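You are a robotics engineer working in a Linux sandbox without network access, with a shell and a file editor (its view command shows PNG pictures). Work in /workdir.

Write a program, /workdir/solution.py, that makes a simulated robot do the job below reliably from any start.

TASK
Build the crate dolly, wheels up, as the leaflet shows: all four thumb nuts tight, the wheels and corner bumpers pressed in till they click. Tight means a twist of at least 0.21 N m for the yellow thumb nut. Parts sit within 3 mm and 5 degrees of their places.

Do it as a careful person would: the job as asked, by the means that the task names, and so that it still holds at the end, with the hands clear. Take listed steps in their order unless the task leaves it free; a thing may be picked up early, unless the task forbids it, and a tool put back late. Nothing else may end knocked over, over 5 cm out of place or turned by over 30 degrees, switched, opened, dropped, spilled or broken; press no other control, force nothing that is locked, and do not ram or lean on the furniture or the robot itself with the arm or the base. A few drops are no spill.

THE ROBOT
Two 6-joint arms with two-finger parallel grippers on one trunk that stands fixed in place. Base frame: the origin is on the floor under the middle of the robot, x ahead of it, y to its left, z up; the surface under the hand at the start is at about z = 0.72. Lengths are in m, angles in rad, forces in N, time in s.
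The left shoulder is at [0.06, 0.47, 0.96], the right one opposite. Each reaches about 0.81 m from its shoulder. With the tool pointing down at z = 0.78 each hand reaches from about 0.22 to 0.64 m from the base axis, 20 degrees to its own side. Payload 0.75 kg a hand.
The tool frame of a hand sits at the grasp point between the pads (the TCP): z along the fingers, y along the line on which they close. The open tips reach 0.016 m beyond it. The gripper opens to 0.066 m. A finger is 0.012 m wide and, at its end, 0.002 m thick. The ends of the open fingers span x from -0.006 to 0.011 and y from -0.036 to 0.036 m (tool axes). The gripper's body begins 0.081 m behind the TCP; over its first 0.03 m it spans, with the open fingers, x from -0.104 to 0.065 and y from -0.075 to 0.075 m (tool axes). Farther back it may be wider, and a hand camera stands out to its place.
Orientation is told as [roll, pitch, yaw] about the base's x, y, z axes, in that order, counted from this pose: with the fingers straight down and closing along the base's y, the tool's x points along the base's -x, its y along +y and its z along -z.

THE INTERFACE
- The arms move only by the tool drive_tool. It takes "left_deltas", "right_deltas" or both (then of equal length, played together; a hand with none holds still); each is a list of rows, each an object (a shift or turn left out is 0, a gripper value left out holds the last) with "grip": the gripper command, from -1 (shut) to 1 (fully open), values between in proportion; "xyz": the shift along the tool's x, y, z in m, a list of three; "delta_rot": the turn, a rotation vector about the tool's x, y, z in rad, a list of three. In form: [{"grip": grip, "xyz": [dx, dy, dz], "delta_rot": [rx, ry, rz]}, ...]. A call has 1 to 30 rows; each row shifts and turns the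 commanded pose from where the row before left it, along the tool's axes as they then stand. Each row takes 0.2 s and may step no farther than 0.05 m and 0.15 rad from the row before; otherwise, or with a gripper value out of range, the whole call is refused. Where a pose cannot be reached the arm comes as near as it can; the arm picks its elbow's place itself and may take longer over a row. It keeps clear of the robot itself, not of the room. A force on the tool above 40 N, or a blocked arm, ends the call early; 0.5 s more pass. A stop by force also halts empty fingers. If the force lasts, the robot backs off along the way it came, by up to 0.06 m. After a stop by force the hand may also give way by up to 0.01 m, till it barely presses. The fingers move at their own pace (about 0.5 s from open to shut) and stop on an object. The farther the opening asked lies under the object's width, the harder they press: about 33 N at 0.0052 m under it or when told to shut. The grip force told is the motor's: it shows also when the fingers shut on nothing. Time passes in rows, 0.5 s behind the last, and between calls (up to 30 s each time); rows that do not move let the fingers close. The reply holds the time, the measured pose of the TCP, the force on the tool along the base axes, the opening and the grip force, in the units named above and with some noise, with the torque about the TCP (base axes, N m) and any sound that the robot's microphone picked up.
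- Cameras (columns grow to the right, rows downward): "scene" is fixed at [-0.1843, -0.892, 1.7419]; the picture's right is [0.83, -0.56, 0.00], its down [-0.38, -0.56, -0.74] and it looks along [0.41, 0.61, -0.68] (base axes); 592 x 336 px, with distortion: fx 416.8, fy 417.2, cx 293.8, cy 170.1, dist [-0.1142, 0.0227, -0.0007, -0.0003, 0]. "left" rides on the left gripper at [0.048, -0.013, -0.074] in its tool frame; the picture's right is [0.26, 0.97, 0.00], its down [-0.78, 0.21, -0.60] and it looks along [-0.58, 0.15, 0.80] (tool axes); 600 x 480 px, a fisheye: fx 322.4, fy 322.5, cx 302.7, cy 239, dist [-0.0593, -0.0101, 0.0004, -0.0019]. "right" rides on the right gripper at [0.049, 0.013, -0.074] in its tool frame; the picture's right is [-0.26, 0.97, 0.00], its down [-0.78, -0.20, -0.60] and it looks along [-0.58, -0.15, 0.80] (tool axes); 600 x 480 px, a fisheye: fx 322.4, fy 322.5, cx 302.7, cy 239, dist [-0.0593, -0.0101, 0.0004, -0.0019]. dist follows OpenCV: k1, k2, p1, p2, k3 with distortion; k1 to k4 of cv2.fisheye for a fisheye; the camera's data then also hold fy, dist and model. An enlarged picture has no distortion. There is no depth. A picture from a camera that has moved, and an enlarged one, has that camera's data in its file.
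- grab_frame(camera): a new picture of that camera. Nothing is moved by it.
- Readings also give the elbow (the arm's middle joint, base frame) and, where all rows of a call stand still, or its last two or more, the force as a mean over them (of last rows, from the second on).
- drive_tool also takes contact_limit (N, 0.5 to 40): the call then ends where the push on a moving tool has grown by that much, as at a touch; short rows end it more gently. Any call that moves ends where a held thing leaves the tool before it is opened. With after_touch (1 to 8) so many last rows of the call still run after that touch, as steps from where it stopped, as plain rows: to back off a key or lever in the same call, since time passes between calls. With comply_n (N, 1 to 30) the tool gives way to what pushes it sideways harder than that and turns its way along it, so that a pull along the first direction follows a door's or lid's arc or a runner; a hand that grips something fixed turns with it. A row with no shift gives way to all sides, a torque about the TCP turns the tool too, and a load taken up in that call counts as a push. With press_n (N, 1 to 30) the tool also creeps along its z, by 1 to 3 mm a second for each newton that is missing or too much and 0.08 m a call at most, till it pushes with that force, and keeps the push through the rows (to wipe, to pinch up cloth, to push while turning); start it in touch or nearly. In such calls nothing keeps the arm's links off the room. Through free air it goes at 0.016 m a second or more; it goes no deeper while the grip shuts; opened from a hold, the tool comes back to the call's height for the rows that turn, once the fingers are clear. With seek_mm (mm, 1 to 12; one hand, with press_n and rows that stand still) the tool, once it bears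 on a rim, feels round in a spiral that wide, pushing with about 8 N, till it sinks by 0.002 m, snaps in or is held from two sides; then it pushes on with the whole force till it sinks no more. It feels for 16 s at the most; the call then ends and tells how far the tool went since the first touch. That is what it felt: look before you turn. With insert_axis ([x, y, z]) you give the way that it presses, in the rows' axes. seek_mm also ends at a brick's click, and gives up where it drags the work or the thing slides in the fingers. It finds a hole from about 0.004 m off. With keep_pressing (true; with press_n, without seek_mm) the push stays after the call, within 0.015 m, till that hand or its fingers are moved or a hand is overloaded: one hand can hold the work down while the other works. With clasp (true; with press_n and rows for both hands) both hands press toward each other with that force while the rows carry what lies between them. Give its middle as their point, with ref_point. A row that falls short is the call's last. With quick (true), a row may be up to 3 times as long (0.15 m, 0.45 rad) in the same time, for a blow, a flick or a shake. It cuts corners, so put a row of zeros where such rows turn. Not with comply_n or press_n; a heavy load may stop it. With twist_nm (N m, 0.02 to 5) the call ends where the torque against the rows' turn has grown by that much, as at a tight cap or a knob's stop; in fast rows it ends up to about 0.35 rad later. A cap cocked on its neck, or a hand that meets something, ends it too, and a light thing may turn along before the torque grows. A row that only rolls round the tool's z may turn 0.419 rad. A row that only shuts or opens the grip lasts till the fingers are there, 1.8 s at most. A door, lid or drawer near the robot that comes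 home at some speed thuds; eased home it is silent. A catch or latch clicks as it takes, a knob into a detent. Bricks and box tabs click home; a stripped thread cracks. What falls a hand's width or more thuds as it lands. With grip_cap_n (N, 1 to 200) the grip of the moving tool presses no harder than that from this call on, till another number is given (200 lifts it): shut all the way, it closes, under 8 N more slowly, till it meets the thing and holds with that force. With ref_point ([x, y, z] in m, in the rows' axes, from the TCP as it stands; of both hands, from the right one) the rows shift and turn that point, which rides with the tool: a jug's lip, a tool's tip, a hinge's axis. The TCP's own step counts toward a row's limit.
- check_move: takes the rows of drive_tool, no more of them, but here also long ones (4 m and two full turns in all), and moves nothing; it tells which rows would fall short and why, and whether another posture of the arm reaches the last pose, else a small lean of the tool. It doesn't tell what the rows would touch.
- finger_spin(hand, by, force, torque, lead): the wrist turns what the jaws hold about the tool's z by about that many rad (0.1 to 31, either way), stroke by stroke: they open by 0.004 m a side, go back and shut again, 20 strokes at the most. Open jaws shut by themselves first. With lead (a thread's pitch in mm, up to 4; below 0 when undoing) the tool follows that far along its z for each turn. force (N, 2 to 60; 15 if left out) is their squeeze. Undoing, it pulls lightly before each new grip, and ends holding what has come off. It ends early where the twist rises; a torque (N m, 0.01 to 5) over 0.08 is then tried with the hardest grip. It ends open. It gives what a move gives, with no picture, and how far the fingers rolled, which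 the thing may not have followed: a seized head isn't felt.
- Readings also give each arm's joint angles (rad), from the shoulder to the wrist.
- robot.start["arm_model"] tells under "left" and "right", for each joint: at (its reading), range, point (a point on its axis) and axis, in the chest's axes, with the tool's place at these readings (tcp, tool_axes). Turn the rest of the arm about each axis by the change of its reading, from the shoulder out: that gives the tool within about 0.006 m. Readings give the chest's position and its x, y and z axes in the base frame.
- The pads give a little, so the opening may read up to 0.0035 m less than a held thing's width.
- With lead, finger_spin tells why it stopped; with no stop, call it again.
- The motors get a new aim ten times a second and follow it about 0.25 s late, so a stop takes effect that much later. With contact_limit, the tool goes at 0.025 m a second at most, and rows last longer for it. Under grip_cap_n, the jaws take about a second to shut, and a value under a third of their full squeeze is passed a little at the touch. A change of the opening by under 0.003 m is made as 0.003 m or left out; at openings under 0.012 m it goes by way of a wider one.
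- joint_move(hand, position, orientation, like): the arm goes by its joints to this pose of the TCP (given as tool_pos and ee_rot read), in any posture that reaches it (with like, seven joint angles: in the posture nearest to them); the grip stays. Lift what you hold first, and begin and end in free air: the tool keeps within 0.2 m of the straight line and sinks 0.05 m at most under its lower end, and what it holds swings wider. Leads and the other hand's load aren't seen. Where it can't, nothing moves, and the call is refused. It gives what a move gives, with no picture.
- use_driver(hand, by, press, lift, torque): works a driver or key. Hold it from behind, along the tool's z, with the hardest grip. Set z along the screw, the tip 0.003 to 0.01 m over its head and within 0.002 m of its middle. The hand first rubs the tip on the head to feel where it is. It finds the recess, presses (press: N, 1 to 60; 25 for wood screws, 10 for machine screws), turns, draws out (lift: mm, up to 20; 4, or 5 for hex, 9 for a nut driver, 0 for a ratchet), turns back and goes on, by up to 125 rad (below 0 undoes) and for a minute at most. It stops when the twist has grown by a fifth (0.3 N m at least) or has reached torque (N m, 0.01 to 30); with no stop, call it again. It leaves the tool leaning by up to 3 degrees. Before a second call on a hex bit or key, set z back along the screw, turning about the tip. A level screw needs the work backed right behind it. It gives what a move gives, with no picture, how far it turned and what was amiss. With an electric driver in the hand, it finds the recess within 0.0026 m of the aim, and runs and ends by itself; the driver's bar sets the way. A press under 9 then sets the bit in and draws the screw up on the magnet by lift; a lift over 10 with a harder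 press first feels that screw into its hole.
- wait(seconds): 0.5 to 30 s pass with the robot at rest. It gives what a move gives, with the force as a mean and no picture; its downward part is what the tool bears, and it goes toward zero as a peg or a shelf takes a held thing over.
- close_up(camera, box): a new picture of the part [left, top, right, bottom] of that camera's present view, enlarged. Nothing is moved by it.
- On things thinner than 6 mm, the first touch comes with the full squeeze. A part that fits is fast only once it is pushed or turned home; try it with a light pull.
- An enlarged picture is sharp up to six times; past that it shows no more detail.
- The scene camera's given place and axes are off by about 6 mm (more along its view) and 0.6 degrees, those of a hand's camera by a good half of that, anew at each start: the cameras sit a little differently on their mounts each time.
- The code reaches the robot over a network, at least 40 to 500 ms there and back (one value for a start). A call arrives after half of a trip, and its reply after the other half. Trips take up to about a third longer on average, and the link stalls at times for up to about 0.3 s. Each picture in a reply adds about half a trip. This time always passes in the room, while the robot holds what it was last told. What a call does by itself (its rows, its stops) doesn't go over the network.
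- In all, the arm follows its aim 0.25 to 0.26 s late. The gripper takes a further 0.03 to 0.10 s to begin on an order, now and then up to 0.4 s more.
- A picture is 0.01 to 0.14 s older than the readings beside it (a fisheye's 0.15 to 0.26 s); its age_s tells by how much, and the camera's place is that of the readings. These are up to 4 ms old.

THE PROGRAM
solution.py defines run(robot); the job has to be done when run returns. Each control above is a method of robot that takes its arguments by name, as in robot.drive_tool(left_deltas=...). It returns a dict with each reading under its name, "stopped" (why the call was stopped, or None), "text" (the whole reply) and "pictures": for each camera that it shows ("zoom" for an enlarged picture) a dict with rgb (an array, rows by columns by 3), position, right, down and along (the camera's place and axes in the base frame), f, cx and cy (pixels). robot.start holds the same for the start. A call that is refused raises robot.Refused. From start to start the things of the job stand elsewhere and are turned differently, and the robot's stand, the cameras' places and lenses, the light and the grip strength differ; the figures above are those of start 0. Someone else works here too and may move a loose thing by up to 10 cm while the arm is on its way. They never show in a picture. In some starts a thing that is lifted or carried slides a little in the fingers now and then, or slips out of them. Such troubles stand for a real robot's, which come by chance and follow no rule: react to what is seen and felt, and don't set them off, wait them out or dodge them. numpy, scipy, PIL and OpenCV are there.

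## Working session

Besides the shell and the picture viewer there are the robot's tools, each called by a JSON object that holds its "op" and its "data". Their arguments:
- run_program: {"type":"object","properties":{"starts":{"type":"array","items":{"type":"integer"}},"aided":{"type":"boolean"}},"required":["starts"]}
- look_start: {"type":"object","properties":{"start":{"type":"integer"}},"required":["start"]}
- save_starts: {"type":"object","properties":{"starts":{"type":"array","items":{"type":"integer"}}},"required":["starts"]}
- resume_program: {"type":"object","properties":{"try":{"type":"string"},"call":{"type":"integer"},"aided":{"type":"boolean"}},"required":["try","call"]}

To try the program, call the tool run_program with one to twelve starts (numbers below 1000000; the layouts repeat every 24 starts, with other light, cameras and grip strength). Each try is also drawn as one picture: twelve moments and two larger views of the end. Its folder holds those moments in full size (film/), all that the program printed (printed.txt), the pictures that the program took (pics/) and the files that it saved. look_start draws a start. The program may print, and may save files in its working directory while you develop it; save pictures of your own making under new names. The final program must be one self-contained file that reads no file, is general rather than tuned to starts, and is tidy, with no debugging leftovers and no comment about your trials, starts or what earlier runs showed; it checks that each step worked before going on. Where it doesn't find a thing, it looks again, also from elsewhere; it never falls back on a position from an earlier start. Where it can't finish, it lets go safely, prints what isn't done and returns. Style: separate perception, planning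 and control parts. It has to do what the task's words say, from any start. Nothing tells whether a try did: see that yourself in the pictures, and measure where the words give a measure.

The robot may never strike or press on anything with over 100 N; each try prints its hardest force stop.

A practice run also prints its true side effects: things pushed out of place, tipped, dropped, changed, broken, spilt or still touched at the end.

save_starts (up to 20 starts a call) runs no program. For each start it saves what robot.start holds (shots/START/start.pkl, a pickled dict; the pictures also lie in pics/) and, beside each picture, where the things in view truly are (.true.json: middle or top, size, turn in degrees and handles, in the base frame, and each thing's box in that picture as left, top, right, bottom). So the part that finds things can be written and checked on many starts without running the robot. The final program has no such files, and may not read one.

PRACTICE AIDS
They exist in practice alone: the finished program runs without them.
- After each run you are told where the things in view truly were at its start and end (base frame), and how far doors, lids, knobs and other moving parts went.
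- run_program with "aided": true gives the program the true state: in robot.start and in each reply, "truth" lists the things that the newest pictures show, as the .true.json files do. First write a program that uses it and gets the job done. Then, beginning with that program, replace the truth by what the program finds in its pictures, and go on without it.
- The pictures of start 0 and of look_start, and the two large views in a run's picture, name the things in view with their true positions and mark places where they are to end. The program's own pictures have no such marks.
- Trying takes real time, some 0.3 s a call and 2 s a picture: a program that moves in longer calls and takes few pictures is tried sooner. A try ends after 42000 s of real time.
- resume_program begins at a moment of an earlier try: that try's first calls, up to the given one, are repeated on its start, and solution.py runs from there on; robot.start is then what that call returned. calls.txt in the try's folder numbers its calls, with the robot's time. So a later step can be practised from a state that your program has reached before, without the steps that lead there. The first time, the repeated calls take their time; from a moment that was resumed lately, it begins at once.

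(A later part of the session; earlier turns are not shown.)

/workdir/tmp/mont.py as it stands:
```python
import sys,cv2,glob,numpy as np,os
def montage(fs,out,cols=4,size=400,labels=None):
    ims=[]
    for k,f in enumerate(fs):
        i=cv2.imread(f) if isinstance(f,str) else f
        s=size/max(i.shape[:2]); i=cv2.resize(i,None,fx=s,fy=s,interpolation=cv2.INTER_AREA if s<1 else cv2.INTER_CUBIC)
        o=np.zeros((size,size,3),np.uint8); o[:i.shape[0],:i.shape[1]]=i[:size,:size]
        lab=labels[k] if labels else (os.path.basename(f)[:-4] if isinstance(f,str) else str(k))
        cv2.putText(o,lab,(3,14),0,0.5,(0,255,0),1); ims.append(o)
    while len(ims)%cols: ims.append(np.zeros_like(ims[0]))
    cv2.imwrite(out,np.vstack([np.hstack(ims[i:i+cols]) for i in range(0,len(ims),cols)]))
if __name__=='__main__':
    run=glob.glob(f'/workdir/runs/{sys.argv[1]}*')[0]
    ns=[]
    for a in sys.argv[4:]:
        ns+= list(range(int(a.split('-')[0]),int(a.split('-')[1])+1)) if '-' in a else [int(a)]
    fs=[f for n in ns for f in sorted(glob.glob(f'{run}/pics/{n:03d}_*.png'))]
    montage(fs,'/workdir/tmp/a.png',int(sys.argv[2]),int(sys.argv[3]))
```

```bash
cd /workdir; cat src/p9_work.py
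```

```text
from p6_sight import *
from p8_plan import *
from contextlib import contextmanager, suppress
# ======================================================================
# Control: the skills
# ======================================================================

class Mover:
    """Takes the hands through free air, one at a time while the other waits at its side."""

    def __init__(self, rig, world):
        self.rig, self.world = rig, world

    def parking(self, hand):
        return tool_pose(0, 0, (0.3, math.copysign(0.5, hand.chain.shoulder[1]), 0.94))

    def park(self, hand):
        if not hand.parked:
            self.go(hand, self.parking(hand))
            hand.parked = True

    def go(self, hand, goal):
        relief, hand.parked = Relief(self.world), False
        tools = route(hand, hand.tool, goal, relief)
        if not tools:
            legs = route(hand, hand.tool, self.parking(hand), relief), route(hand, self.parking(hand), goal, relief)
            if not all(legs):
                raise Trouble("there is no free way for the hand")
            tools = legs[0] + legs[1]
        hand.trim *= 0.5
        hand.follow(tools, still=2)
        if np.linalg.norm(hand.miss(goal)[:3]) > 14 * MM:
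            note("LARGE MISS", hand.miss(goal) * 1000)  #D
            hand.restart()
        note("go", hand.side, len(tools), goal[:3, 3] * 1000, "lean %.0f" % (angle_between(goal[:3, 2], -EZ) / DEG), "q", hand.q * 10, "miss", hand.miss(goal) * 1000)  #D

    def travel(self, hand, goal):
        self.park(hand.other)
        self.go(hand, goal)

    def overlook(self, hand, goal):
        """Travel to a pose to look from, or to one over it if there is no room."""
        lack = 14 * MM - Relief(self.world).gaps(goal, hand_points(hand), Relief.WIDE)
        self.travel(hand, within_reach(hand.chain, shifted(goal, max(lack, 0) * EZ)))

    def hover(self, hand, goal):
        """Travel to a pose from which the hand is to go down."""
        goal = within_reach(hand.chain, goal)
        self.travel(hand, goal)
        hand.settle(goal, within=3.5 * MM, turn_within=0.04, tries=3)

    def rise(self, hand, height):
        hand.move(within_reach(hand.chain, shifted(hand.tool, height * EZ)), step=0.008, free=False)


class Skill:
    PEG_WIDTH, PEG_OPENING = 11.4 * MM, 30 * MM

    def __init__(self, rig, world, sight, mover):
        self.rig, self.world, self.sight, self.mover = rig, world, sight, mover

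    def touched_deck(self, hard=False):
        """The deck lies loose: it may have slid a little, or rocked on the blocks."""
        self.rig.belief.loosen("deck", spreads(2, 0.4, 0.008, 0.012) if hard else spreads(0.7, 0.1, 0.002, 0.004))

    def verify(self, hand, seat, rise):
        """The pose on the deck of the seat's part, which must show there at about this height."""
        try:
            view = self.sight.look_at_deck(hand)
            frame, support = self.sight.refit(view, seat.part, spreads(1, 2, 0.015, 0.015),
                                              self.world.deck @ shifted(seat.local, rise * EZ))
            local = inverse(self.world.deck) @ frame
            note("  verify", seat.kind, seat.name, np.array(seat.misfit(local)) * 1000)  #D
            if support < Sight.GONE or not seat.holds(local):
                raise Trouble(f"the {seat} is not on its seat")
        except Trouble:
            self.world.lose(seat.part)
            raise
        return local

    def reach_peg(self, hand, pitch):
        """Bring the open jaws round the near peg on the hand's side."""
        def goal(rise):
            return self.world.deck @ shifted(peg_hold(hand, pitch), rise * EZ)

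        hand.grip(self.PEG_OPENING)
        self.mover.go(hand, within_reach(hand.chain, goal(HOVER)))
        self.sight.look_at_deck(hand)
        hand.move(goal(16 * MM), step=0.008)
        self.sight.look_at_deck(hand)
        hand.settle(goal(14 * MM), within=1.2 * MM, tries=3)
        hand.move(goal(0), step=0.004)
        hand.settle(goal(0), within=1 * MM, tries=2)

    def holds_peg(self, hand):
        return abs(hand.width - self.PEG_WIDTH) < 3 * MM


class Carrying(Skill):
    """Picks a part up and puts it on a seat or down at a spot."""

    ENTRIES = {"brace": STUD_HEIGHT, "fork": STUD_HEIGHT - BRACE_THICKNESS, "wheel": 34 * MM, "bumper": PEG_HEIGHT,
               "nut": STUD_HEIGHT - BRACE_THICKNESS - PLATE_THICKNESS}
    TRIES = {"brace": (12, 0.7), "fork": (8, 0.6), "nut": (12, 0.4), "wheel": (4, 0.7), "bumper": (4, 0.7)}
    TAIL_HOLE = np.array([0, STUD - PIN, 0])
    BRACE_FALL, LAG = 4.5 * MM, 3.5 * MM

    def run(self, step):
        self.pick(step.hand, step.part, step.grip, step.turn)
        if step.seat:
            self.insert(step.hand, step.seat)
        else:
            self.put_down(step.hand, step.spot)

    def softness(self, part):
        """The squeeze under which a part keeps its shape, and how far it gives under the full one."""
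        return (13, 4 * MM) if part.kind == "bumper" else (FULL_SQUEEZE, 0.0)

    def pick(self, hand, part, grip, turn):
        def goal(rise=0.0):
            return shifted(self.world.frame(part) @ PICK_TURNS[part.kind][turn] @ grip.tool, rise * EZ)

        def find(within):
            if not self.sight.locate(self.sight.look(hand), part, within):
                self.world.miss(part)
                raise Trouble(f"the {part.kind} is no longer there")
            if pose_costs(hand, part.kind, goal()[None], grip.fingers, relief, slack=4 * MM)[0] == np.inf:
                raise Trouble(f"the {part.kind} lies otherwise than it seemed")

        relief, skewed = Relief(self.world, [part]), turn >= len(SYMMETRIES[part.kind])
        hand.grip(grip.opening + 8 * MM * skewed)
        self.mover.hover(hand, goal(HOVER))
        find(4)
        hand.move(goal(16 * MM), step=0.01)
        find(1.5)
        hand.settle(goal(12 * MM), within=1.2 * MM, weights=(1, 1, 0.4), tries=3)
        hand.move(goal(), step=0.004)
        hand.settle(goal(), within=1 * MM, tries=2)
        note("  at grip", hand.miss(goal()) * 1000)  #D
        squeeze, give = self.softness(part)
        hand.grip(0, squeeze)
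        note("  gripped", hand.width * 1000, hand.squeeze)  #D
        if not -4 * MM - give < hand.width - grip.width < (6 if skewed else 1.5) * MM:
            part.score, part.tumbled = 0.8 * part.score, True
            if hand.width < 1 * MM or part.score < 0.5 * LOOKS[part.kind].shown:
                self.world.miss(part)
            self.let_go(hand, grip.opening)
            raise Trouble(f"the fingers did not close on the {part.kind}")
        self.world.put(part, (hand.tool if skewed else goal()) @ inverse(grip.tool), hand.side)
        part.local[:3, 3] -= EY * carry(part.local, MIDDLES[part.kind] * (0, 0, 1))[1]
        hand.load, hand.held_width, part.width = part, min(hand.width, grip.width - give), grip.width
        self.mover.rise(hand, 30 * MM)

    def let_go(self, hand, opening):
        """Open the jaws, no further than there is room for them, and rise."""
        height = 52 * MM if hand.load and hand.load.kind == "wheel" else 35 * MM
        hand.release(opening)
        hand.load = None
        if hand.width < opening - 4 * MM:
            note("  WEDGED", hand.width * 1000)  #D
            hand.release(hand.width + 0.3 * MM)
        self.mover.rise(hand, height)

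    def turned_for(self, hand, place):
        """Of the poses of the load that look the same at this seat or spot, that which suits the hand best."""
        part = hand.load
        costs = place_costs(hand, part.kind, self.world, place, Relief(self.world),
                            [Grip(inverse(part.local), part.width)], slack=4 * MM)[0]
        if costs.min() == np.inf:
            raise Trouble(f"the {part.kind} cannot be put there as it is held")
        return place.local @ SYMMETRIES[part.kind][costs.argmin()]

    def check_hold(self, hand, goal, within):
        """Look at the load and the deck, and make sure that the load can go on as it is now held."""
        part, held = hand.load, hand.load.local
        view = self.sight.look_at_deck(hand)
        hand.check_load()
        if not self.sight.locate_load(view, within):
            raise Trouble(f"the {part.kind} does not show in the hand")
        if np.linalg.norm(twist_between(held, part.local)[3:]) > 0.15:
            note("  SWUNG", twist_between(held, part.local) * 1000)  #D
            self.mover.rise(hand, 18 * MM)
        fingers = finger_points(hand.width)
        if pose_costs(hand, part.kind, goal(0)[None], fingers, Relief(self.world), slack=5 * MM)[0] == np.inf:
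            raise Trouble(f"the {part.kind} has slid too far in the hand")

    def approach(self, hand, place):
        """Bring the load over a seat or a spot; gives the tool's pose for any height over that."""
        local = self.turned_for(hand, place)

        def goal(rise):
            return self.world.carrier_frame(place.carrier) @ shifted(local, rise * EZ) @ inverse(hand.load.local)

        self.mover.hover(hand, goal(HOVER))
        return goal

    def insert(self, hand, seat):
        """Try round the seat in a growing spiral, and against the drift that the misses show.

        A fork is aimed a little short, as a tail that catches swings up between the pads and slides outwards.
        """
        def aimed(rise):
            return shifted(goal(rise), self.world.deck[:3, :3] @ (offset - drift))

        part, self.rig.clicked = hand.load, False
        entry, rest = self.ENTRIES[seat.kind], UNFASTENED[seat.kind] * (seat.kind == "nut")
        tries, spacing = self.TRIES[seat.kind]
        drift = -0.4 * MM * seat.local[:3, 1] * (seat.kind == "fork")
        goal = self.approach(hand, seat)
        self.check_hold(hand, goal, 3)
        for attempt in range(tries):
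            if seat.kind == "brace" and attempt % 4 == 3:
                self.look_past_brace(hand, goal, seat)
            offset = spacing * MM * math.sqrt(attempt) * about_z(2.4 * attempt)[:, 0]
            hand.move(aimed(entry + 5 * MM), step=0.006, free=not attempt)
            self.check_hold(hand, goal, 1.5 if attempt else 0.8)
            if not self.line_up(hand, aimed, seat):
                continue
            if self.enter(hand, aimed, seat, rest):
                break
            note("  MISS", attempt, "offset", offset * 1000, "drift", drift * 1000, "landing", self.landing(part, seat) * 1000)  #D
            drift = np.clip(drift + 0.4 * (self.landing(part, seat) - offset) * (1, 1, 0), -1.5 * MM, 1.5 * MM)
        else:
            raise Trouble(f"the {seat} does not go on")
        self.world.seat(part, seat, rest)
        self.let_go(hand, part.width + 13 * MM)
        seat.done |= seat.kind in PRESS_OPENINGS and self.rig.heard_click()
        self.touched_deck(hard=seat.kind in PRESS_OPENINGS)
        self.verify(hand, seat, rest)

    def look_past_brace(self, hand, goal, seat):
        """A brace hides the studs that it is over, so it is taken aside for a look: inwards, if that is in reach."""
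        over = shifted(goal(HOVER), 20 * MM * self.world.frame(hand.load)[:3, 1])
        inwards, nearer = (shifted(over, -x * self.world.deck[:3, 0]) for x in (seat.local[0, 3], ROW))
        self.mover.overlook(hand, inwards if hand.chain.stretch(inwards) < LONGEST - 25 * MM else nearer)
        self.sight.look_at_deck(hand)
        self.mover.hover(hand, goal(HOVER))

    def on_deck(self, part):
        return inverse(self.world.deck) @ self.world.frame(part)

    def landing(self, part, seat):
        """On the deck: how far the hole that goes on first is from its place."""
        hole = self.TAIL_HOLE * (seat.kind == "fork")
        return carry(self.on_deck(part), hole) - carry(seat.local, hole)

    def line_up(self, hand, goal, seat):
        """Settle just over the seat; tells whether the load is near enough to go down."""
        tool = goal(self.ENTRIES[seat.kind] + 2.3 * MM)
        point = carry(hand.load.local, self.TAIL_HOLE * (seat.kind == "fork"))
        hand.settle(tool, within=0.6 * MM, turn_within=0.01, weights=(1, 1, 0.3), tries=6, point=point)
        note("  lined up", hand.miss(tool, point) * 1000)  #D
        return np.linalg.norm(hand.miss(tool, point)[:2]) < 2 * MM

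    def is_down(self, part, seat):
        """Whether the load is at its rest, or will sink to it when let go."""
        falls = (0, self.BRACE_FALL * (seat.kind == "brace"))
        return (seat.kind in PRESS_OPENINGS and self.rig.clicked
                or any(seat.holds(shifted(self.on_deck(part), -fall * EZ), 1.8) for fall in falls))

    def enter(self, hand, goal, seat, rest):
        """Go down from just over the seat; tells whether the load got there."""
        height = self.ENTRIES[seat.kind]
        if seat.kind == "fork":
            if not self.hook_tail(hand, goal, seat):
                return False
            height -= 5 * MM
        self.lower(hand, goal, seat, height - 5.5 * MM, rest)
        try:
            self.check_hold(hand, goal, 1.5)
        except Trouble:
            if not self.is_down(hand.load, seat):
                raise
        note("  down", np.array(seat.misfit(self.on_deck(hand.load))) * 1000, hand.force)  #D
        return self.is_down(hand.load, seat)

    def hook_tail(self, hand, goal, seat):
        """Sway the hole in a fork's tail down over its stud; tells whether it went on."""
        frame, entry = self.world.deck @ seat.local, self.ENTRIES["fork"]
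        depths = np.arange(-1, 7.1, 0.5)
        sways = np.interp(depths, (2, 3, 4.5, 6, 7), (0, 1.3, -1.3, 1.3, 0)) * MM / (PIN - STUD)
        hand.follow([twisted(goal(entry - depth * MM), np.r_[0, 0, 0, sway * frame[:3, 2]], frame[:3, 3])
                     for depth, sway in zip(depths, sways)], free=False)
        self.touched_deck()
        self.check_hold(hand, goal, 1.6)
        landing = self.landing(hand.load, seat)
        note("  hooked", landing * 1000, np.array(seat.misfit(self.on_deck(hand.load))) * 1000, hand.force)  #D
        return landing[2] < entry - 2.2 * MM and math.hypot(*landing[:2]) < 3 * MM

    def lower(self, hand, goal, seat, first, rest):
        """Go down in stages as far as the load follows; for a wheel or a bumper that does not, feel for the way in."""
        def lag(rise):
            return self.on_deck(hand.load)[2, 3] - seat.local[2, 3] - rise

        last = rest - 3 * MM
        for rise in np.linspace(first, last, math.ceil((first - last) / (8 * MM)) + 1):
            if lag(rise) > 0:
                hand.move(goal(rise), step=0.002, free=False)
            note("  lower", rise * 1000, "lag", lag(rise) * 1000, hand.force)  #D
            if seat.kind in PRESS_OPENINGS and lag(max(rise, rest)) > self.LAG and not self.is_down(hand.load, seat):
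                self.feel_for_hole(hand)
                note("  SEEK", lag(rise) * 1000, (self.on_deck(hand.load) - seat.local)[:2, 3] * 1000, hand.force)  #D
                if lag(max(rise, rest)) < self.LAG:
                    dragged = self.landing(hand.load, seat) * (1, 1, 0)
                    self.rig.belief.frames["deck"] = self.world.deck @ pose(0.7 * dragged)
                if self.is_down(hand.load, seat):
                    break
            if lag(max(rise, rest)) > self.LAG:
                break
        self.touched_deck()

    def feel_for_hole(self, hand):
        """For this even a soft load is held hard, or it would swing between the pads."""
        squeeze, give = self.softness(hand.load)
        if give:
            hand.grip(0)
        hand.seek(-self.world.deck[:3, 2])
        self.touched_deck(hard=True)
        if give:
            hand.grip(0, squeeze)

    def put_down(self, hand, spot):
        part = hand.load
        goal = self.approach(hand, spot)
        view = self.sight.look_at_deck(hand) if spot.carrier == "deck" else self.sight.look(hand)
        hand.check_load()
        self.sight.locate_load(view, 3)
        if strain(hand.chain, goal(0), 5 * MM) == np.inf:
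            raise Trouble(f"the {part.kind} has slid too far in the hand")
        hand.move(goal(10 * MM), step=0.008)
        hand.settle(goal(8 * MM), within=1.2 * MM, weights=(1, 1, 0.4), tries=3)
        hand.move(goal(-2 * MM), step=0.003, free=False)
        self.world.put(part, self.world.frame(part), spot.carrier)
        part.regrips += 1
        self.let_go(hand, part.width + 13 * MM)
        if not self.sight.locate(self.sight.look(hand), part, 3):
            self.world.lose(part)

    def abandon(self, hand):
        """Lower the load, turned as it is, at the lowest place nearby, and let go."""
        part, relief = hand.load, Relief(self.world)
        points = hand_points(hand)
        shifts = table_grid(0.02, (-0.1, -0.1), (0.11, 0.11)).reshape(-1, 3) * (1, 1, 0)
        tools = np.array([shifted(hand.tool, shift) for shift in shifts])
        tools[:, 2, 3] -= relief.gaps(tools, points, Relief.ROOMY)
        fitting = np.isfinite(strain(hand.chain, tools, 6 * MM)) & self.world.over_mat(tools[:, :3, 3], -0.03)
        tool = tools[np.argmin(tools[:, 2, 3] + 0.1 * np.linalg.norm(shifts, axis=1) + ~fitting)]
        with suppress(Trouble):
            self.mover.travel(hand, within_reach(hand.chain, shifted(tool, 25 * MM * EZ)))
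        with suppress(Trouble):
            hand.move(shifted(hand.tool, -relief.gaps(hand.tool, points, Relief.TIGHT) * EZ), step=0.005, free=False)
        self.world.lose(part)
        self.let_go(hand, part.width + 13 * MM)


class Nudging(Skill):
    """Pushes a part that cannot be gripped as it lies, with the shut fingers."""

    def run(self, step):
        hand, part = step.hand, step.part
        hand.grip(FULL_WIDTH)
        self.mover.hover(hand, shifted(self.world.frame(part) @ step.start, HOVER * EZ))
        if not self.sight.locate(self.sight.look(hand), part, 4):
            self.world.miss(part)
            raise Trouble(f"the {part.kind} is no longer there")
        try:
            self.push(hand, self.world.frame(part) @ step.start, self.world.frame(part) @ step.end)
        finally:
            self.world.lose(part)

    def push(self, hand, start, end):
        hand.grip(0)
        hand.move(shifted(start, 15 * MM * EZ), step=0.008)
        hand.settle(shifted(start, 12 * MM * EZ), within=1.5 * MM, tries=3)
        hand.move(start, step=0.004)
        hand.move(end, step=0.003, free=False)
        self.touched_deck(hard=True)
        self.mover.rise(hand, 50 * MM)


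class Screwing(Skill):
    """Runs a nut down with the wrist, stroke by stroke, till the wrist feels it grow tight."""

    PITCH, WIDTH, OPENING, UNSURE = 1.25 * MM, 28.5 * MM, 42 * MM, 2.2 * MM
    ROLL, LONG_STEP, SHORT_STEP = 2.7, 0.3, 0.08
    SEATED = 0.2
    TIGHT = {1: 0.48, 2: 0.41, 4: 0.36, 7: 0.31}
    steadied, roll = False, 0.0

    def run(self, step):
        hand, seat = step.hand, step.seat
        hand.grip(self.OPENING)
        self.mover.hover(hand, self.tool(hand, seat, -self.ROLL, HOVER))
        with self.steadying(hand.other, step.peg_pitch):
            self.run_home(hand, seat)

    @contextmanager
    def steadying(self, helper, pitch):
        """Meanwhile the other hand keeps the deck from turning, if it can get at a peg."""
        self.steadied = False
        if pitch is not None:
            self.reach_peg(helper, pitch)
            helper.grip(0)
            self.steadied = self.holds_peg(helper)
            note("  steadied", helper.width * 1000, helper.force)  #D
            self.touched_deck()
        try:
            yield
        finally:
            if pitch is not None:
                note("  helper", helper.width * 1000, helper.force, helper.miss(self.world.deck @ peg_hold(helper, pitch)) * 1000)  #D
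                helper.release(self.PEG_OPENING)
                self.mover.rise(helper, 35 * MM)
                self.touched_deck()

    def run_home(self, hand, seat):
        self.measure(hand, seat)
        hand.move(self.tool(hand, seat, -self.ROLL, 14 * MM), step=0.01)
        height, stalls = self.measure(hand, seat), 0
        hand.settle(self.tool(hand, seat, -self.ROLL, 12 * MM), within=1.5 * MM, weights=(1, 1, 0.4), tries=3)
        hand.move(self.tool(hand, seat, -self.ROLL), step=0.004)
        while stalls < 3 and not self.stroke(hand, seat, height):
            if strain(hand.chain, self.tool(hand, seat, 0.0), 1 * MM) == np.inf:
                self.mover.rise(hand, 35 * MM)
                raise Trouble("the deck has crept out of reach")
            hand.settle(self.tool(hand, seat, self.roll), within=2.5 * MM, turn_within=0.2, tries=2)
            hand.follow(self.turning(hand, seat, self.roll, -self.ROLL), quick=True)
            before, height = height, self.measure(hand, seat)
            stalls += before - height < 0.25 * self.PITCH
        self.mover.rise(hand, 35 * MM)
        seat.leeway += 0.5 * MM
        if stalls == 3 or self.measure(hand, seat) > 1.8 * MM + seat.leeway:
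            seat.part.twists = []
            raise Trouble(f"the {seat} does not run home")
        seat.done = True

    def measure(self, hand, seat):
        """How far the nut still is above its seat."""
        local = self.verify(hand, seat, seat.misfit(seat.part.local)[1])
        seat.part.local = shifted(seat.local, max(0, seat.misfit(local)[1]) * EZ)
        return seat.misfit(local)[1]

    def tool(self, hand, seat, roll, rise=0.0):
        """The tool round the nut, with the last joint at this angle."""
        frame = self.world.deck @ shifted(seat.part.local, rise * EZ)
        return frame @ spinning_pose((hand.chain.solve(frame @ spinning_pose(0))[5] - roll) / DEG)

    def turning(self, hand, seat, start, end, sink=0.0):
        shares = np.linspace(0, 1, math.ceil(abs(end - start) / 0.4) + 1)[1:]
        return [self.tool(hand, seat, start + share * (end - start), -sink * share) for share in shares]

    def holds_nut(self, hand, seat):
        miss = hand.miss(self.tool(hand, seat, self.roll))
        return abs(hand.width - self.WIDTH) < 1.7 * MM and np.linalg.norm(miss[:3]) < 5 * MM

    def stroke(self, hand, seat, height):
        """Grip the nut and turn it, at one go as far as it is sure to run free; tells whether it is tight."""
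        free = np.clip((height - self.UNSURE) / self.PITCH * 2 * math.pi - self.ROLL, -self.ROLL, self.ROLL)
        hand.settle(self.tool(hand, seat, -self.ROLL), within=0.9 * MM, turn_within=0.015, tries=3)
        hand.grip(0)
        note("  on nut", hand.width * 1000, hand.miss(self.tool(hand, seat, -self.ROLL)) * 1000)  #D
        self.roll = -self.ROLL
        try:
            if not self.holds_nut(hand, seat):
                note("  BAD GRIP")  #D
                return False
            if free > -self.ROLL:
                hand.follow(self.turning(hand, seat, -self.ROLL, free, 1 * MM), free=False, force=-2 * EZ, quick=True)
                note("  free", free, hand.miss(self.tool(hand, seat, free)) * 1000, hand.force, -hand.torque[2] * -1)  #D
            self.roll = free
            return self.tighten(hand, seat)
        finally:
            hand.release(self.OPENING)
            self.touched_deck(hard=free < self.ROLL and not self.steadied)

    def tighten(self, hand, seat):
        """Turn on by feel till the stroke ends or the pads slip; tells whether the nut is tight.

        The hand bears down on a deck that is not held.
        """
        twists, deck, turned = seat.part.twists, self.world.deck, 0.0
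        step, width = self.SHORT_STEP, hand.width
        while self.roll < self.ROLL:
            self.roll = min(self.roll + step, self.ROLL)
            weight = 4 if self.steadied else 10 + 8 * ramp(turned, 0.01, 0.05)
            hand.follow([self.tool(hand, seat, self.roll, -1 * MM)], free=False, force=-weight * EZ)
            twists.append(-hand.torque @ hand.tool[:3, 2])
            note("  turn %.2f lag %.0f twist %.2f" % (self.roll, (hand.goal - hand.q)[5] * 1000, twists[-1]), hand.force, hand.width * 1000, hand.miss(self.tool(hand, seat, self.roll))[:3] * 1000)  #D
            if twists[-1] > self.SEATED and not self.steadied:
                self.touched_deck()
                self.rig.belief.loosen_about("deck", self.world.frame(seat.part)[:3, 3], 0.3 * step)
                self.sight.look_at_deck(hand)
                turned = -twist_between(deck, self.world.deck)[5]
                note("  turned", turned * 1000)  #D
            if self.is_tight(twists, turned):
                return True
            if hand.width < width - 1.3 * MM:
                note("  SLIPPED")  #D
                return False
            step = self.SHORT_STEP if max(twists[-2:]) > self.SEATED else self.LONG_STEP
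        return False

    def is_tight(self, twists, turned):
        """By the hardest twists felt, or by the deck's going round with the nut."""
        return (any(np.greater(twists, twist).sum() >= count for count, twist in self.TIGHT.items())
                or turned > 0.06 and max(twists) > 0.39 - 0.7 * turned)


class Pressing(Skill):
    """Presses a wheel or a bumper home with the fingertips till it clicks."""

    FORCES = (10, 17, 23, 28, 32, 36)
    MOST_FORCE, MOST_PRESSES = 33, 3

    def run(self, step):
        hand, seat = step.hand, step.seat

        def goal(rise):
            return self.world.deck @ pose(seat.local[:3, 3] + rise * EZ) @ step.tool

        hand.grip(PRESS_OPENINGS[seat.kind])
        self.mover.hover(hand, goal(20 * MM))
        rise = seat.misfit(self.verify(hand, seat, 0.0))[1]
        hand.settle(goal(max(5 * MM, rise + 2 * MM)), within=1 * MM, weights=(1, 1, 0.4), tries=4)
        clicked_before = self.rig.heard_click()
        hand.move(goal(0), step=0.003, free=False)
        for force in self.FORCES:
            hand.follow([goal(0)], free=False, force=-force * self.world.deck[:3, 2], point=(TIP_MIDDLE, 0, TIP))
            note("  press", force, hand.force, hand.torque, "miss", hand.miss(goal(0), (TIP_MIDDLE, 0, TIP)) * 1000, int(self.rig.clicked))  #D
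            if self.rig.clicked or hand.force[2] > self.MOST_FORCE:
                break
        try:
            hand.move(goal(0), step=0.01, free=False)
            self.mover.rise(hand, 25 * MM)
        finally:
            seat.done = self.rig.heard_click() or clicked_before
            self.touched_deck(hard=True)
        if not seat.done:
            seat.silent_presses += 1
            seat.done = seat.silent_presses >= self.MOST_PRESSES
            raise Trouble(f"the {seat} has not clicked")


class Shifting(Skill):
    """Moves the deck with both hands by its near pegs, with that edge raised over the blocks."""

    TILT, ASKEW = 0.11, 2.2 * MM

    def run(self, step):
        """The move that takes the deck home is made anew if it leaves a corner out of place."""
        pegs = np.array([(sx * PEG_X, sy * PEG_Y, 0) for sx, sy in CORNERS])
        for _ in range(3):
            self.shift(step)
            misses = carry(self.world.deck, pegs) - carry(self.world.mat @ DECK_HOME, pegs)
            if step.station != HOME or np.linalg.norm(misses[:, :2], axis=1).max() < self.ASKEW:
                return

    def shift(self, step):
        world, hands = self.world, list(self.rig.hands.values())
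        for hand in hands:
            self.mover.park(hand)
        for hand in hands:
            self.reach_peg(hand, step.pitch)
        self.rig.drive({hand: [] for hand in hands}, 0, 0)
        note("  pegs", [hand.width * 1000 for hand in hands])  #D
        holds = {hand: inverse(world.deck) @ hand.tool for hand in hands}
        start = self.station(holds)
        try:
            if not all(map(self.holds_peg, hands)):
                raise Trouble("the fingers did not close on the pegs")
            self.lead(holds, lifted_deck(start, self.TILT), 0.004)
            self.lead(holds, lifted_deck(step.station, self.TILT), 0.006)
            self.lead(holds, lifted_deck(2 * np.array(step.station) - self.station(holds), self.TILT), 0.002)
        except Stopped:
            self.rig.belief.frames["deck"] = world.mat @ lifted_deck(self.station(holds), self.TILT)
            raise
        finally:
            self.set_down(holds)

    def station(self, holds):
        """Where the deck is on the mat, by the hands that hold it."""
        decks = [inverse(self.world.mat) @ hand.tool @ inverse(hold) for hand, hold in holds.items()]
        return np.mean(decks, axis=0)[:2, 3]

    def lead(self, holds, local, step):
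        frames = line(self.world.deck, self.world.mat @ local, step, 0.012)
        self.rig.belief.frames["deck"] = frames[-1]
        self.rig.drive({hand: hand.aims([frame @ hold for frame in frames]) for hand, hold in holds.items()})
        note("  lead", self.station(holds) * 1000, [(hand.miss(frames[-1] @ hold) * 1000, hand.force) for hand, hold in holds.items()])  #D

    def set_down(self, holds):
        bearers = {hand: hold for hand, hold in holds.items() if self.holds_peg(hand)}
        station = self.station(bearers or holds)
        resting = resting_deck(station)
        if bearers:
            self.lead(bearers, twisted(resting, np.r_[0, 0, -1 * MM, 0, 0, 0]), 0.004)
        self.rig.drive({hand: [hand.relaxed()] for hand in holds}, 1, self.PEG_OPENING)
        self.rig.belief.place("deck", self.world.mat @ resting, spreads(3, 1, 0.012, 0.01))
        for hand in holds:
            self.mover.rise(hand, 50 * MM)
        for hand in holds:
            self.sight.look_at_deck(hand)
        note("  deck at", twist_between(resting, inverse(self.world.mat) @ self.world.deck) * 1000, "from", station * 1000)  #D
```

```bash
cd /workdir/tmp; sed -n 836,862p ../runs/039_start172/calls.txt | tr '\n' ';'; python3 - <<'E'
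import glob,cv2
from mont import montage
d='../runs/039_start172'
fs=sorted(glob.glob(d+'/pics/*.png'),key=lambda f:int(f.split('/')[-1].split('_')[0]))[3:]
ns=[int(l.split()[0]) for l in open(d+'/calls.txt') if 'grab_frame' in l]
print(len(fs),len(ns))
P=dict(zip(ns,fs))
sel=[n for n in ns if 840<n<872][:8]
montage([P[n] for n in sel],'a.png',4,400,[str(n) for n in sel])
E
cat ../src/p5_hand.py
```

```text
836 1359.5 s drive_tool;837 1359.7 s grab_frame;838 1361.7 s drive_tool;839 1363.7 s drive_tool;840 1365.4 s drive_tool;841 1371.4 s drive_tool;842 1375.3 s drive_tool;843 1376.5 s drive_tool;844 1377.6 s drive_tool;845 1377.8 s grab_frame;846 1379.7 s drive_tool;847 1379.9 s grab_frame;848 1382.0 s drive_tool;849 1383.1 s drive_tool;850 1384.2 s drive_tool;851 1385.8 s drive_tool;852 1387.6 s drive_tool;853 1391.6 s drive_tool;854 1392.5 s joint_move;855 1393.8 s drive_tool;856 1398.6 s drive_tool;857 1398.9 s grab_frame;858 1401.6 s drive_tool;859 1401.8 s grab_frame;860 1405.4 s drive_tool;861 1405.6 s grab_frame;862 1408.9 s drive_tool;631 631
from p0_base import *
from p2_kin import *
from p1b_kit import *
from p4_belief import *
# ======================================================================
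# Control: the arms
# ======================================================================

SIDES = ("left", "right")
FULL_SQUEEZE = 200


class Trouble(Exception):
    """A step did not go as it should."""


class Stopped(Trouble):
    """The robot ended a move by itself."""


def read_pose(reply, side):
    axes = Rotation.from_euler("xyz", reply[side + "_ee_rot"]).as_matrix() @ DOWN
    return pose(reply[side + "_tool_pos"], axes)


class Hand:
    """One arm. Poses are true ones; the commands lead them by the joints' sag and friction."""

    SAG = np.array([[0, -2.5, 0, 0, 1.5, 0], [0, -28, -9, 0, 0, 0]]) * 1e-3
    BAND = np.array([[2, 1.5, 5.5, 2, 2, 1.5], [0, 16.5, 0, 0, 0, 0]]) * 1e-3
    MOST_TRIM = np.array([[35, 35, 35, 35, 35, 35], [3, 9, 4, 3, 3, 3]]) * 1e-3
    REVERSAL = 1.2e-3
    STRETCHING = unit(np.array([0.0, 1, -2, 0, 1, 0]))
    STIFFNESS = np.array([43, 265, 227, 10.4, 37, 10.4]) * 1.5

    def __init__(self, rig, side):
        self.rig, self.side = rig, side
        self.chain = rig.belief.chains[side]
        self.command = read_pose(rig.robot.start, side)
        self.way = np.zeros(6)
        self.trim, self.drift = np.zeros((2, 6)), np.zeros(3)
        self.mount = self.given_mount = None
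        self.load, self.held_width, self.parked = None, 0.0, False
        self.read(rig.robot.start)
        self.goal = self.q

    def read(self, reply):
        self.note(read_pose(reply, self.side))
        self.joints = reply[self.side + "_joint angles"]
        self.width = reply[self.side + "_width"]
        self.squeeze = reply[self.side + "_finger_force"]
        self.force = np.array(reply[self.side + "_contact_force"])
        self.torque = np.array(reply[self.side + "_torque"])

    def note(self, reading):
        self.q = self.chain.solve(reading)
        self.rig.belief.follow(self.side, self.q)

    @property
    def tool(self):
        return self.rig.belief.true_tool(self.side, self.q)

    @property
    def other(self):
        return next(hand for hand in self.rig.hands.values() if hand is not self)

    def reading_for(self, tool):
        return self.rig.belief.reading_for(self.side, tool)

    def lead(self, q):
        loads = self.chain.loads(q)
        sag, band = self.SAG[0] + self.SAG[1] * loads, self.BAND[0] + self.BAND[1] * np.abs(loads)
        return sag + self.trim[0] + np.maximum(band + self.trim[1], 0) * self.way

    def aim(self, q):
        """The command that brings the joints from their last goal to these readings."""
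        self.way = np.clip(self.way + (q - self.goal) / self.REVERSAL, -1, 1)
        self.goal = q
        return shifted(self.chain.forward(q + self.lead(q)), self.drift)

    def aims(self, tools, force=(0, 0, 0), point=(0, 0, 0)):
        """The commands for these poses, with the joints wound up to press with this force at a point of the tool."""
        commands = []
        for tool in tools:
            q = self.reading_for(tool)
            torques = self.chain.jacobian(q).T @ np.r_[force, np.cross(tool[:3, :3] @ point, force)]
            commands.append(self.aim(q + torques / self.STIFFNESS))
        return commands

    def relaxed(self):
        """The command under which the joints rest where they are, in the middle of their friction."""
        self.goal, self.way = self.q, np.zeros(6)
        return self.aim(self.q)

    def learn_lag(self):
        """After a move through free air: lead further where the tool or a joint fell short, and start from here.

        A lack of stretch counts less for the joints, as a small one takes large turns.
        """
        short = self.goal - self.q
        self.drift += 0.1 * np.clip(self.chain.jacobian(self.q)[:3] @ short, -6 * MM, 6 * MM)
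        short = np.clip(short - 0.5 * self.STRETCHING * (self.STRETCHING @ short), -0.02, 0.02)
        self.trim = np.clip(self.trim + [0.3 * short, 0.15 * short * self.way], -self.MOST_TRIM, self.MOST_TRIM)
        self.goal = self.q

    def restart(self):
        """Tell the robot to stay as it is: after a stop or a shortfall it has changed its command."""
        self.drift *= 0
        command = self.relaxed()
        angles = Rotation.from_matrix(command[:3, :3] @ DOWN).as_euler("xyz")
        try:
            self.rig.read(self.rig.robot.joint_move(hand=self.side, position=command[:3, 3].tolist(),
                                                    orientation=angles.tolist(), like=list(self.joints)))
        except self.rig.robot.Refused:
            note("RESTART REFUSED")  #D
            command = self.chain.forward(self.q)
        self.command, self.goal = command, self.q

    def follow(self, tools, still=1, free=True, force=(0, 0, 0), point=(0, 0, 0), quick=False):
        self.rig.drive({self: self.aims(tools, force, point)}, still, quick=quick)
        if free:
            self.learn_lag()

    def seek(self, way):
        """Let the robot feel for the hole that the load has missed."""
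        try:
            self.rig.send({self: [{}] * 3}, press_n=8, seek_mm=3, insert_axis=(way @ self.tool[:3, :3]).tolist())
        except Stopped:
            self.check_load()
        else:
            self.restart()

    def holds_load(self):
        return self.squeeze > 6 and self.width > self.held_width - 4 * MM

    def check_load(self):
        if not self.holds_load():
            raise Trouble(f"the {self.load.kind} has left the hand")

    def move(self, tool, step=0.02, turn_step=0.1, **options):
        start = self.rig.belief.true_tool(self.side, self.goal)
        self.follow(line(start, tool, step, turn_step), **options)

    def miss(self, tool, point=(0, 0, 0)):
        """The twist from where the tool is to this pose, taken at a point that rides with the tool."""
        return twist_between(self.tool @ pose(point), tool @ pose(point))

    def settle(self, tool, within=0.7 * MM, turn_within=0.012, tries=5, point=(0, 0, 0), weights=(1, 1, 1)):
        """Correct the pose in free air till it is near enough; after a jump past it there are a few more tries."""
        far_off, miss = 0, self.miss(tool, point)
        for left in range(tries, -4, -1):
            before, miss = miss, self.miss(tool, point)
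            excess = np.linalg.norm(miss[:3] * weights) - within
            if excess < 0 and np.linalg.norm(miss[3:]) < turn_within:
                return
            far_off = (far_off + 1) * (np.linalg.norm(miss[:3]) > 5 * MM + within and miss[:3] @ before[:3] > 0)
            if far_off == 5 or far_off >= 3 and self.force @ unit(miss[:3]) < -7:
                self.trim *= 0
                self.restart()
                raise Trouble("something is in the way of the hand")
            jumped = excess > 1.2 * MM and distance(before[:3], miss[:3]) > 2 * MM
            if left <= -3 * jumped:
                return
            self.follow([tool])

    def grip(self, width, squeeze=FULL_SQUEEZE):
        if width == 0 or abs(width - self.width) > 2 * MM:
            self.rig.drive({self: []}, 0, width, squeeze)

    def release(self, width):
        """Stop pushing and twisting, then open the jaws."""
        self.rig.drive({self: [self.relaxed()]}, 1, width)


class Rig:
    """The robot with both arms."""

    ROWS = 30

    def __init__(self, robot):
        self.robot = robot
        chest = np.array(robot.start["chest position"])
        self.belief = Belief({side: Chain(chest + robot.start["arm_model"][side]["point"][1]) for side in SIDES})
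        self.hands = {side: Hand(self, side) for side in SIDES}
        self.clicked = False

    def read(self, reply):
        for hand in self.hands.values():
            hand.read(reply)
        heard = str(reply.get("heard"))
        self.clicked = (self.clicked or "snap" in heard or "click" in heard) and "pop" not in heard

    def heard_click(self):
        """Whether a part has clicked home since this was last asked, and has not popped out again."""
        clicked, self.clicked = self.clicked, False
        return clicked

    def send(self, rows, **options):
        try:
            reply = self.robot.drive_tool(**{hand.side + "_deltas": steps for hand, steps in rows.items()}, **options)
        except self.robot.Refused as refusal:
            for hand in rows:
                hand.restart()
            raise Trouble(f"the move was refused: {refusal}")
        self.read(reply)
        if reply["stopped"] or "out of reach" in reply["text"]:
            note("STOP", [line for line in reply["text"].split("\n") if "out of reach" in line or line.startswith("stopped")])  #D
            fell_short = max(np.abs(hand.goal - hand.q).max() for hand in rows) > 0.08
            for hand in rows:
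                hand.restart()
            if reply["stopped"] or fell_short:
                raise Stopped((reply["stopped"] or "the arm cannot go there").split(";")[0])

    def drive(self, commands, still=1, width=None, squeeze=FULL_SQUEEZE, quick=False):
        """Take the hands through lists of commanded poses of equal length, rest, and then set the jaws."""
        rows = {hand: [] for hand in commands}
        for targets in zip(*commands.values()):
            count = max(len(line(hand.command, target, 0.045, 0.44 if quick else 0.14))
                        for hand, target in zip(commands, targets))
            for hand, target in zip(commands, targets):
                start = hand.command
                for k in range(count):
                    after = blend(start, target, (k + 1) / count)
                    step = inverse(hand.command) @ after
                    rows[hand].append({"xyz": step[:3, 3].tolist(), "delta_rot": turn_vector(step).tolist()})
                    hand.command = after
        last = [{}] * still + ([] if width is None else [{"grip": float(min(2 * width / FULL_WIDTH - 1, 1))}])
        rows = {hand: steps + last for hand, steps in rows.items()}
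        options = {"grip_cap_n": squeeze} if width == 0 else {}
        for first in range(0, len(next(iter(rows.values()))), self.ROWS):
            self.send({hand: steps[first:first + self.ROWS] for hand, steps in rows.items()}, quick=quick, **options)
```

View /workdir/tmp/a.png

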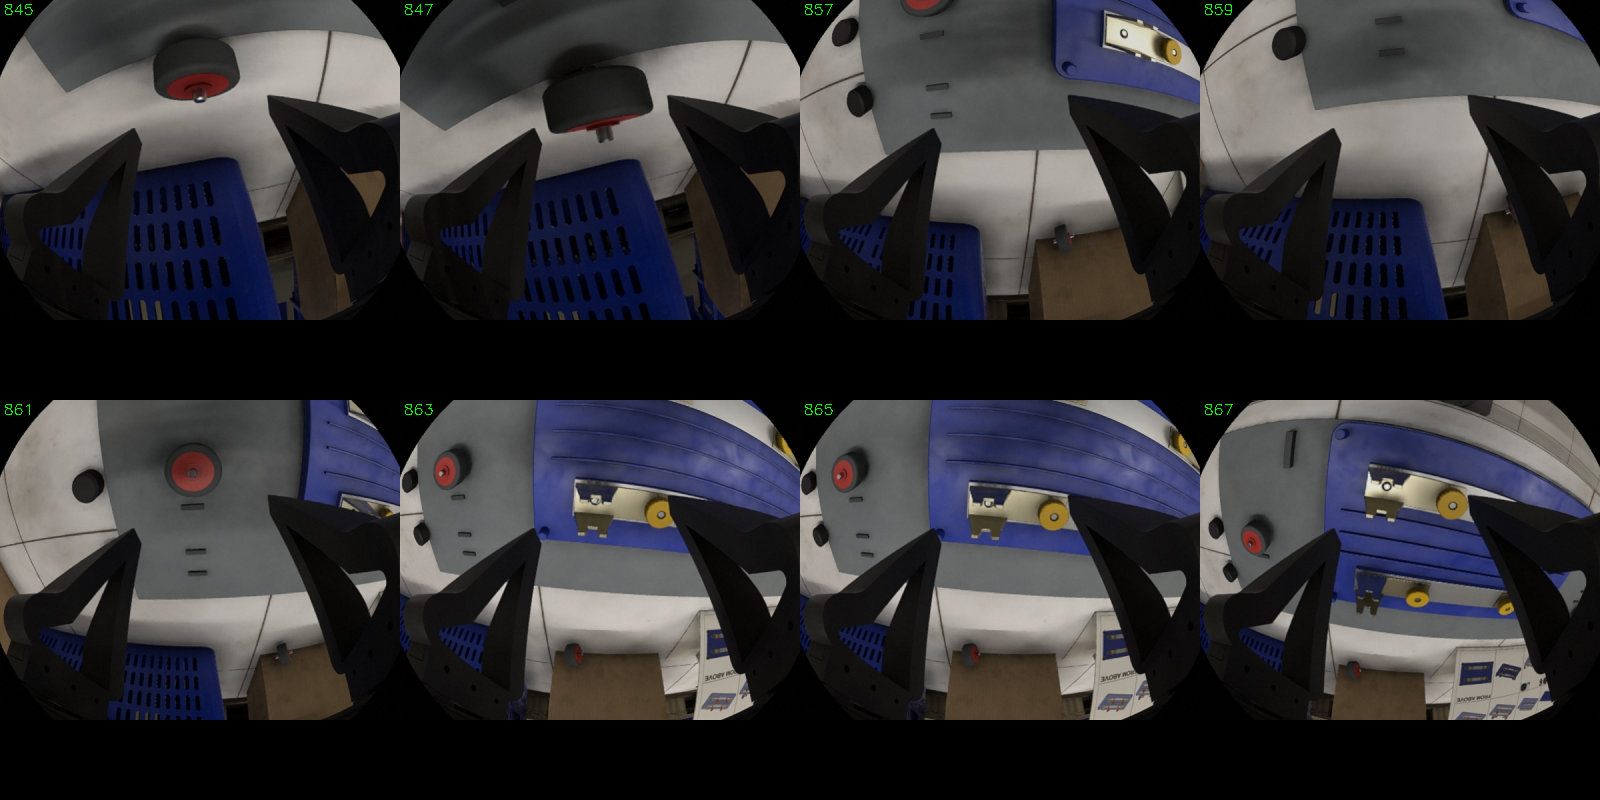

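```bash
cd /workdir/tmp; cat > fp.py <<'E'
import glob,cv2,sys
from mont import montage
def fpics(run):
    d='/workdir/runs/'+run
    fs=sorted(glob.glob(d+'/pics/*.png'),key=lambda f:int(f.split('/')[-1].split('_')[0]))[3:]
    ns=[int(l.split()[0]) for l in open(d+'/calls.txt') if 'grab_frame' in l]
    return dict(zip(ns,fs))
def pattern(run,a=0,b=10**6):
    out=[];k=0
    for l in open('/workdir/runs/'+run+'/calls.txt'):
        w=l.split()
        if not a<=int(w[0])<=b: continue
        if w[3]=='drive_tool': k+=1; continue
        out.append(('%dd '%k if k>1 else '')+('J' if w[3]=='joint_move' else '')+w[0]); k=0
    return ' '.join(out)
if __name__=='__main__':
    P=fpics(sys.argv[1])
    if sys.argv[2]=='p': print(pattern(sys.argv[1],*map(int,sys.argv[3:])))
    else:
        sel=[int(a) for a in sys.argv[3:]]; c=int(sys.argv[2])
        montage([P[n] for n in sel],'/workdir/tmp/a.png',c,1600//c if c>2 else 600,[str(n) for n in sel])
E
python3 fp.py 039_start176 p; python3 fp.py 039_start171 p 0 900
```

```text
J1 J2 2d 5 7 9 11 13 15 17 19 2d 22 24 26 28 30 32 34 36 3d 40 42 8d 51 53 8d 62 2d 65 67 69 8d J78 2d 81 83 85 87 89 2d 92 94 7d 102 6d 109 3d 113 115 4d 120 3d 124 3d 128 130 7d 138 6d 145 2d 148 150 8d 159 4d 164 3d 168 170 6d 177 179 10d 190 191 3d 195 197 8d 206 5d 212 3d 216 3d 220 222 10d 233 2d 236 238 240 242 244 246 248 250 2d 253 255 257 259 261 263 265 267 269 271 273 275 277 279 2d 282 284 286 2d 289 8d 298 300 302 304 306 2d 309 2d 312 314 9d 324 326 328 330 332 2d 335 337 339 341 343 345 347 349 351 2d 354 356 358 360 362 364 366 368 370 372 374 376 378 380 2d 383 385 387 389 391 393 395 2d 398 400 402 404 406 408 410 2d 413 415 417 419 421 423 2d 426 428 8d 437 439 441 443 445 2d 448 2d 451 453 9d 463 465 467 469 471 473 2d 476 478 480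 482 484 486 488 490 492 494 496 2d 499 501 503 505 507 509 511 513 515 517 519 521 523 2d 526 528 530 2d 533 8d 542 544 546 548 550 2d 553 2d 556 558 10d 569 571 573 575 577 2d 580
J1 J2 2d 5 7 9 11 13 15 17 19 2d 22 24 26 28 30 32 34 36 2d 39 41 6d 48 50 10d 61 2d 64 3d 68 70 6d J77 2d 80 82 84 86 88 90 92 94 96 98 100 3d 104 106 108 110 112 114 116 118 2d 121 123 125 2d 128 130 6d 137 5d 143 2d 146 2d 149 8d 158 160 162 164 166 168 170 172 174 176 178 3d 182 184 186 188 190 192 194 196 2d 199 201 203 205 207 209 211 213 215 217 219 221 2d 224 226 228 230 232 234 236 238 240 242 2d 245 2d 248 250 7d 258 4d 263 2d 266 2d 269 271 8d 280 282 284 286 288 290 292 294 296 298 300 2d 303 305 307 309 311 313 315 317 2d 320 322 324 326 8d 335 337 339 2d 342 344 5d J350 2d 353 2d 356 2d 359 2d 362 2d 365 367 369 371 373 375 377 379 2d 382 384 386 388 390 392 394 396 3d 400 2d 403 405 4d J410 3d 414 416 418 420 9d 430 5d 436 3d 440 442 7d 450 7d 458 2d 461 463 5d 469 4d 474 3d 478 480 8d 489 491 12d 504 505 3d 509 511 6d 518 520 10d 531 2d 534 3d 538 540 5d 546 548 6d 555 3d 559 2d 562 3d 566 568 8d 577 579 5d 585 3d 589 2d 592 3d 596 598 5d 604 606 3d 610 3d 614 2d 617 3d 621 623 7d 631 633 7d 641 3d 645 2d 648 650 652 8d 661 663 6d 670 2d 673 4d 678 680 5d 686 688 9d 698 5d 704 6d 711 6d 718 7d 726 9d 736 24d 761 20d 782 6d 789 791 8d 800 802 5d 808 2d 811 3d 815 817 5d 823 825 10d 836 6d 843 6d 850 6d 857 6d 864 24d 889
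```

View /workdir/runs/039_start176/film.png

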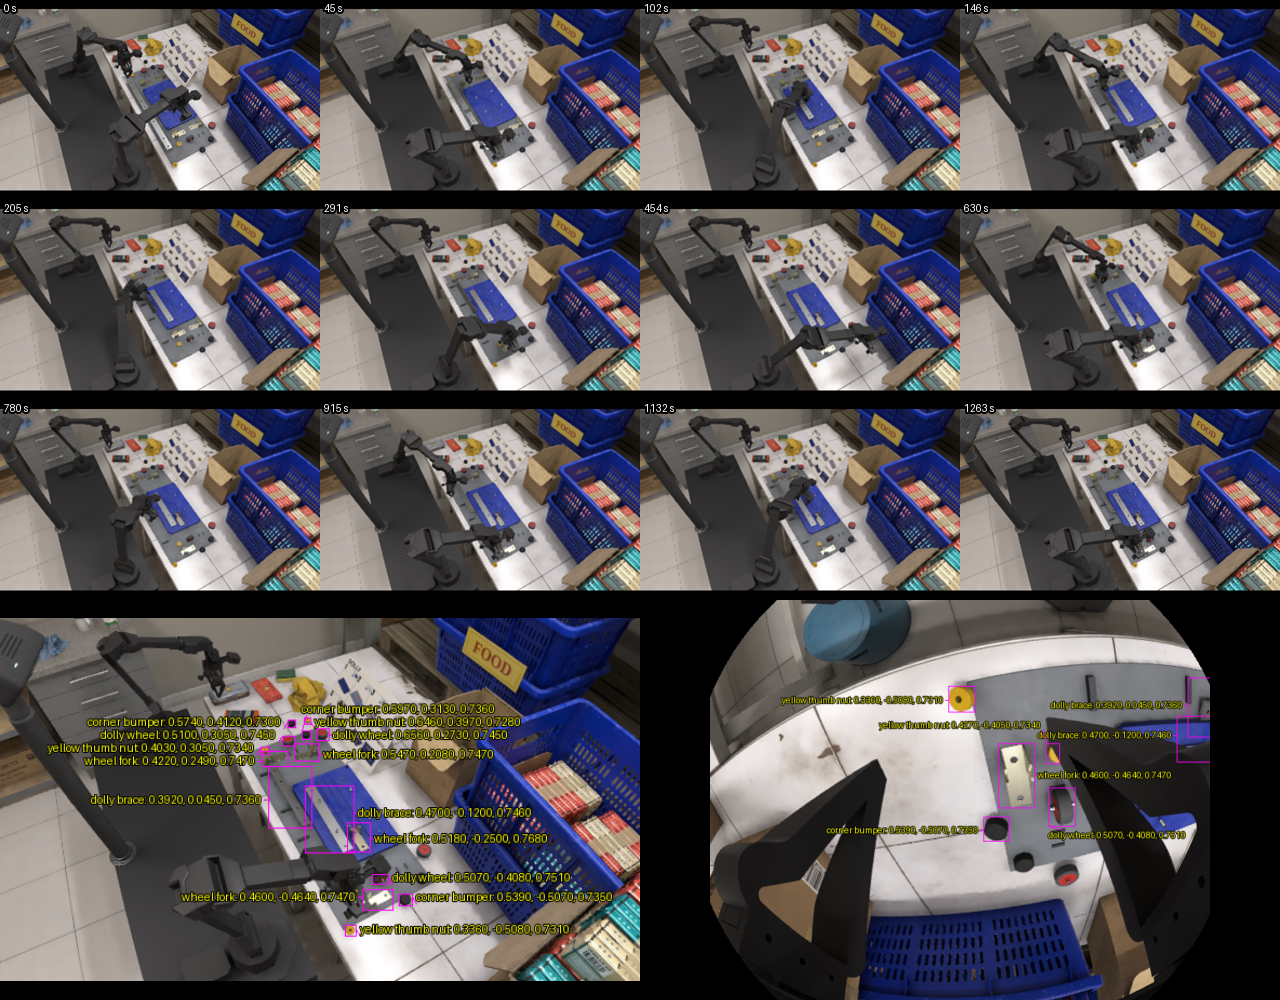

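```bash
cd /workdir/tmp; python3 fp.py 039_start176 4 177 179 190 206 216 220 222 233 236 238 312 314
```

```text
(no output)
```

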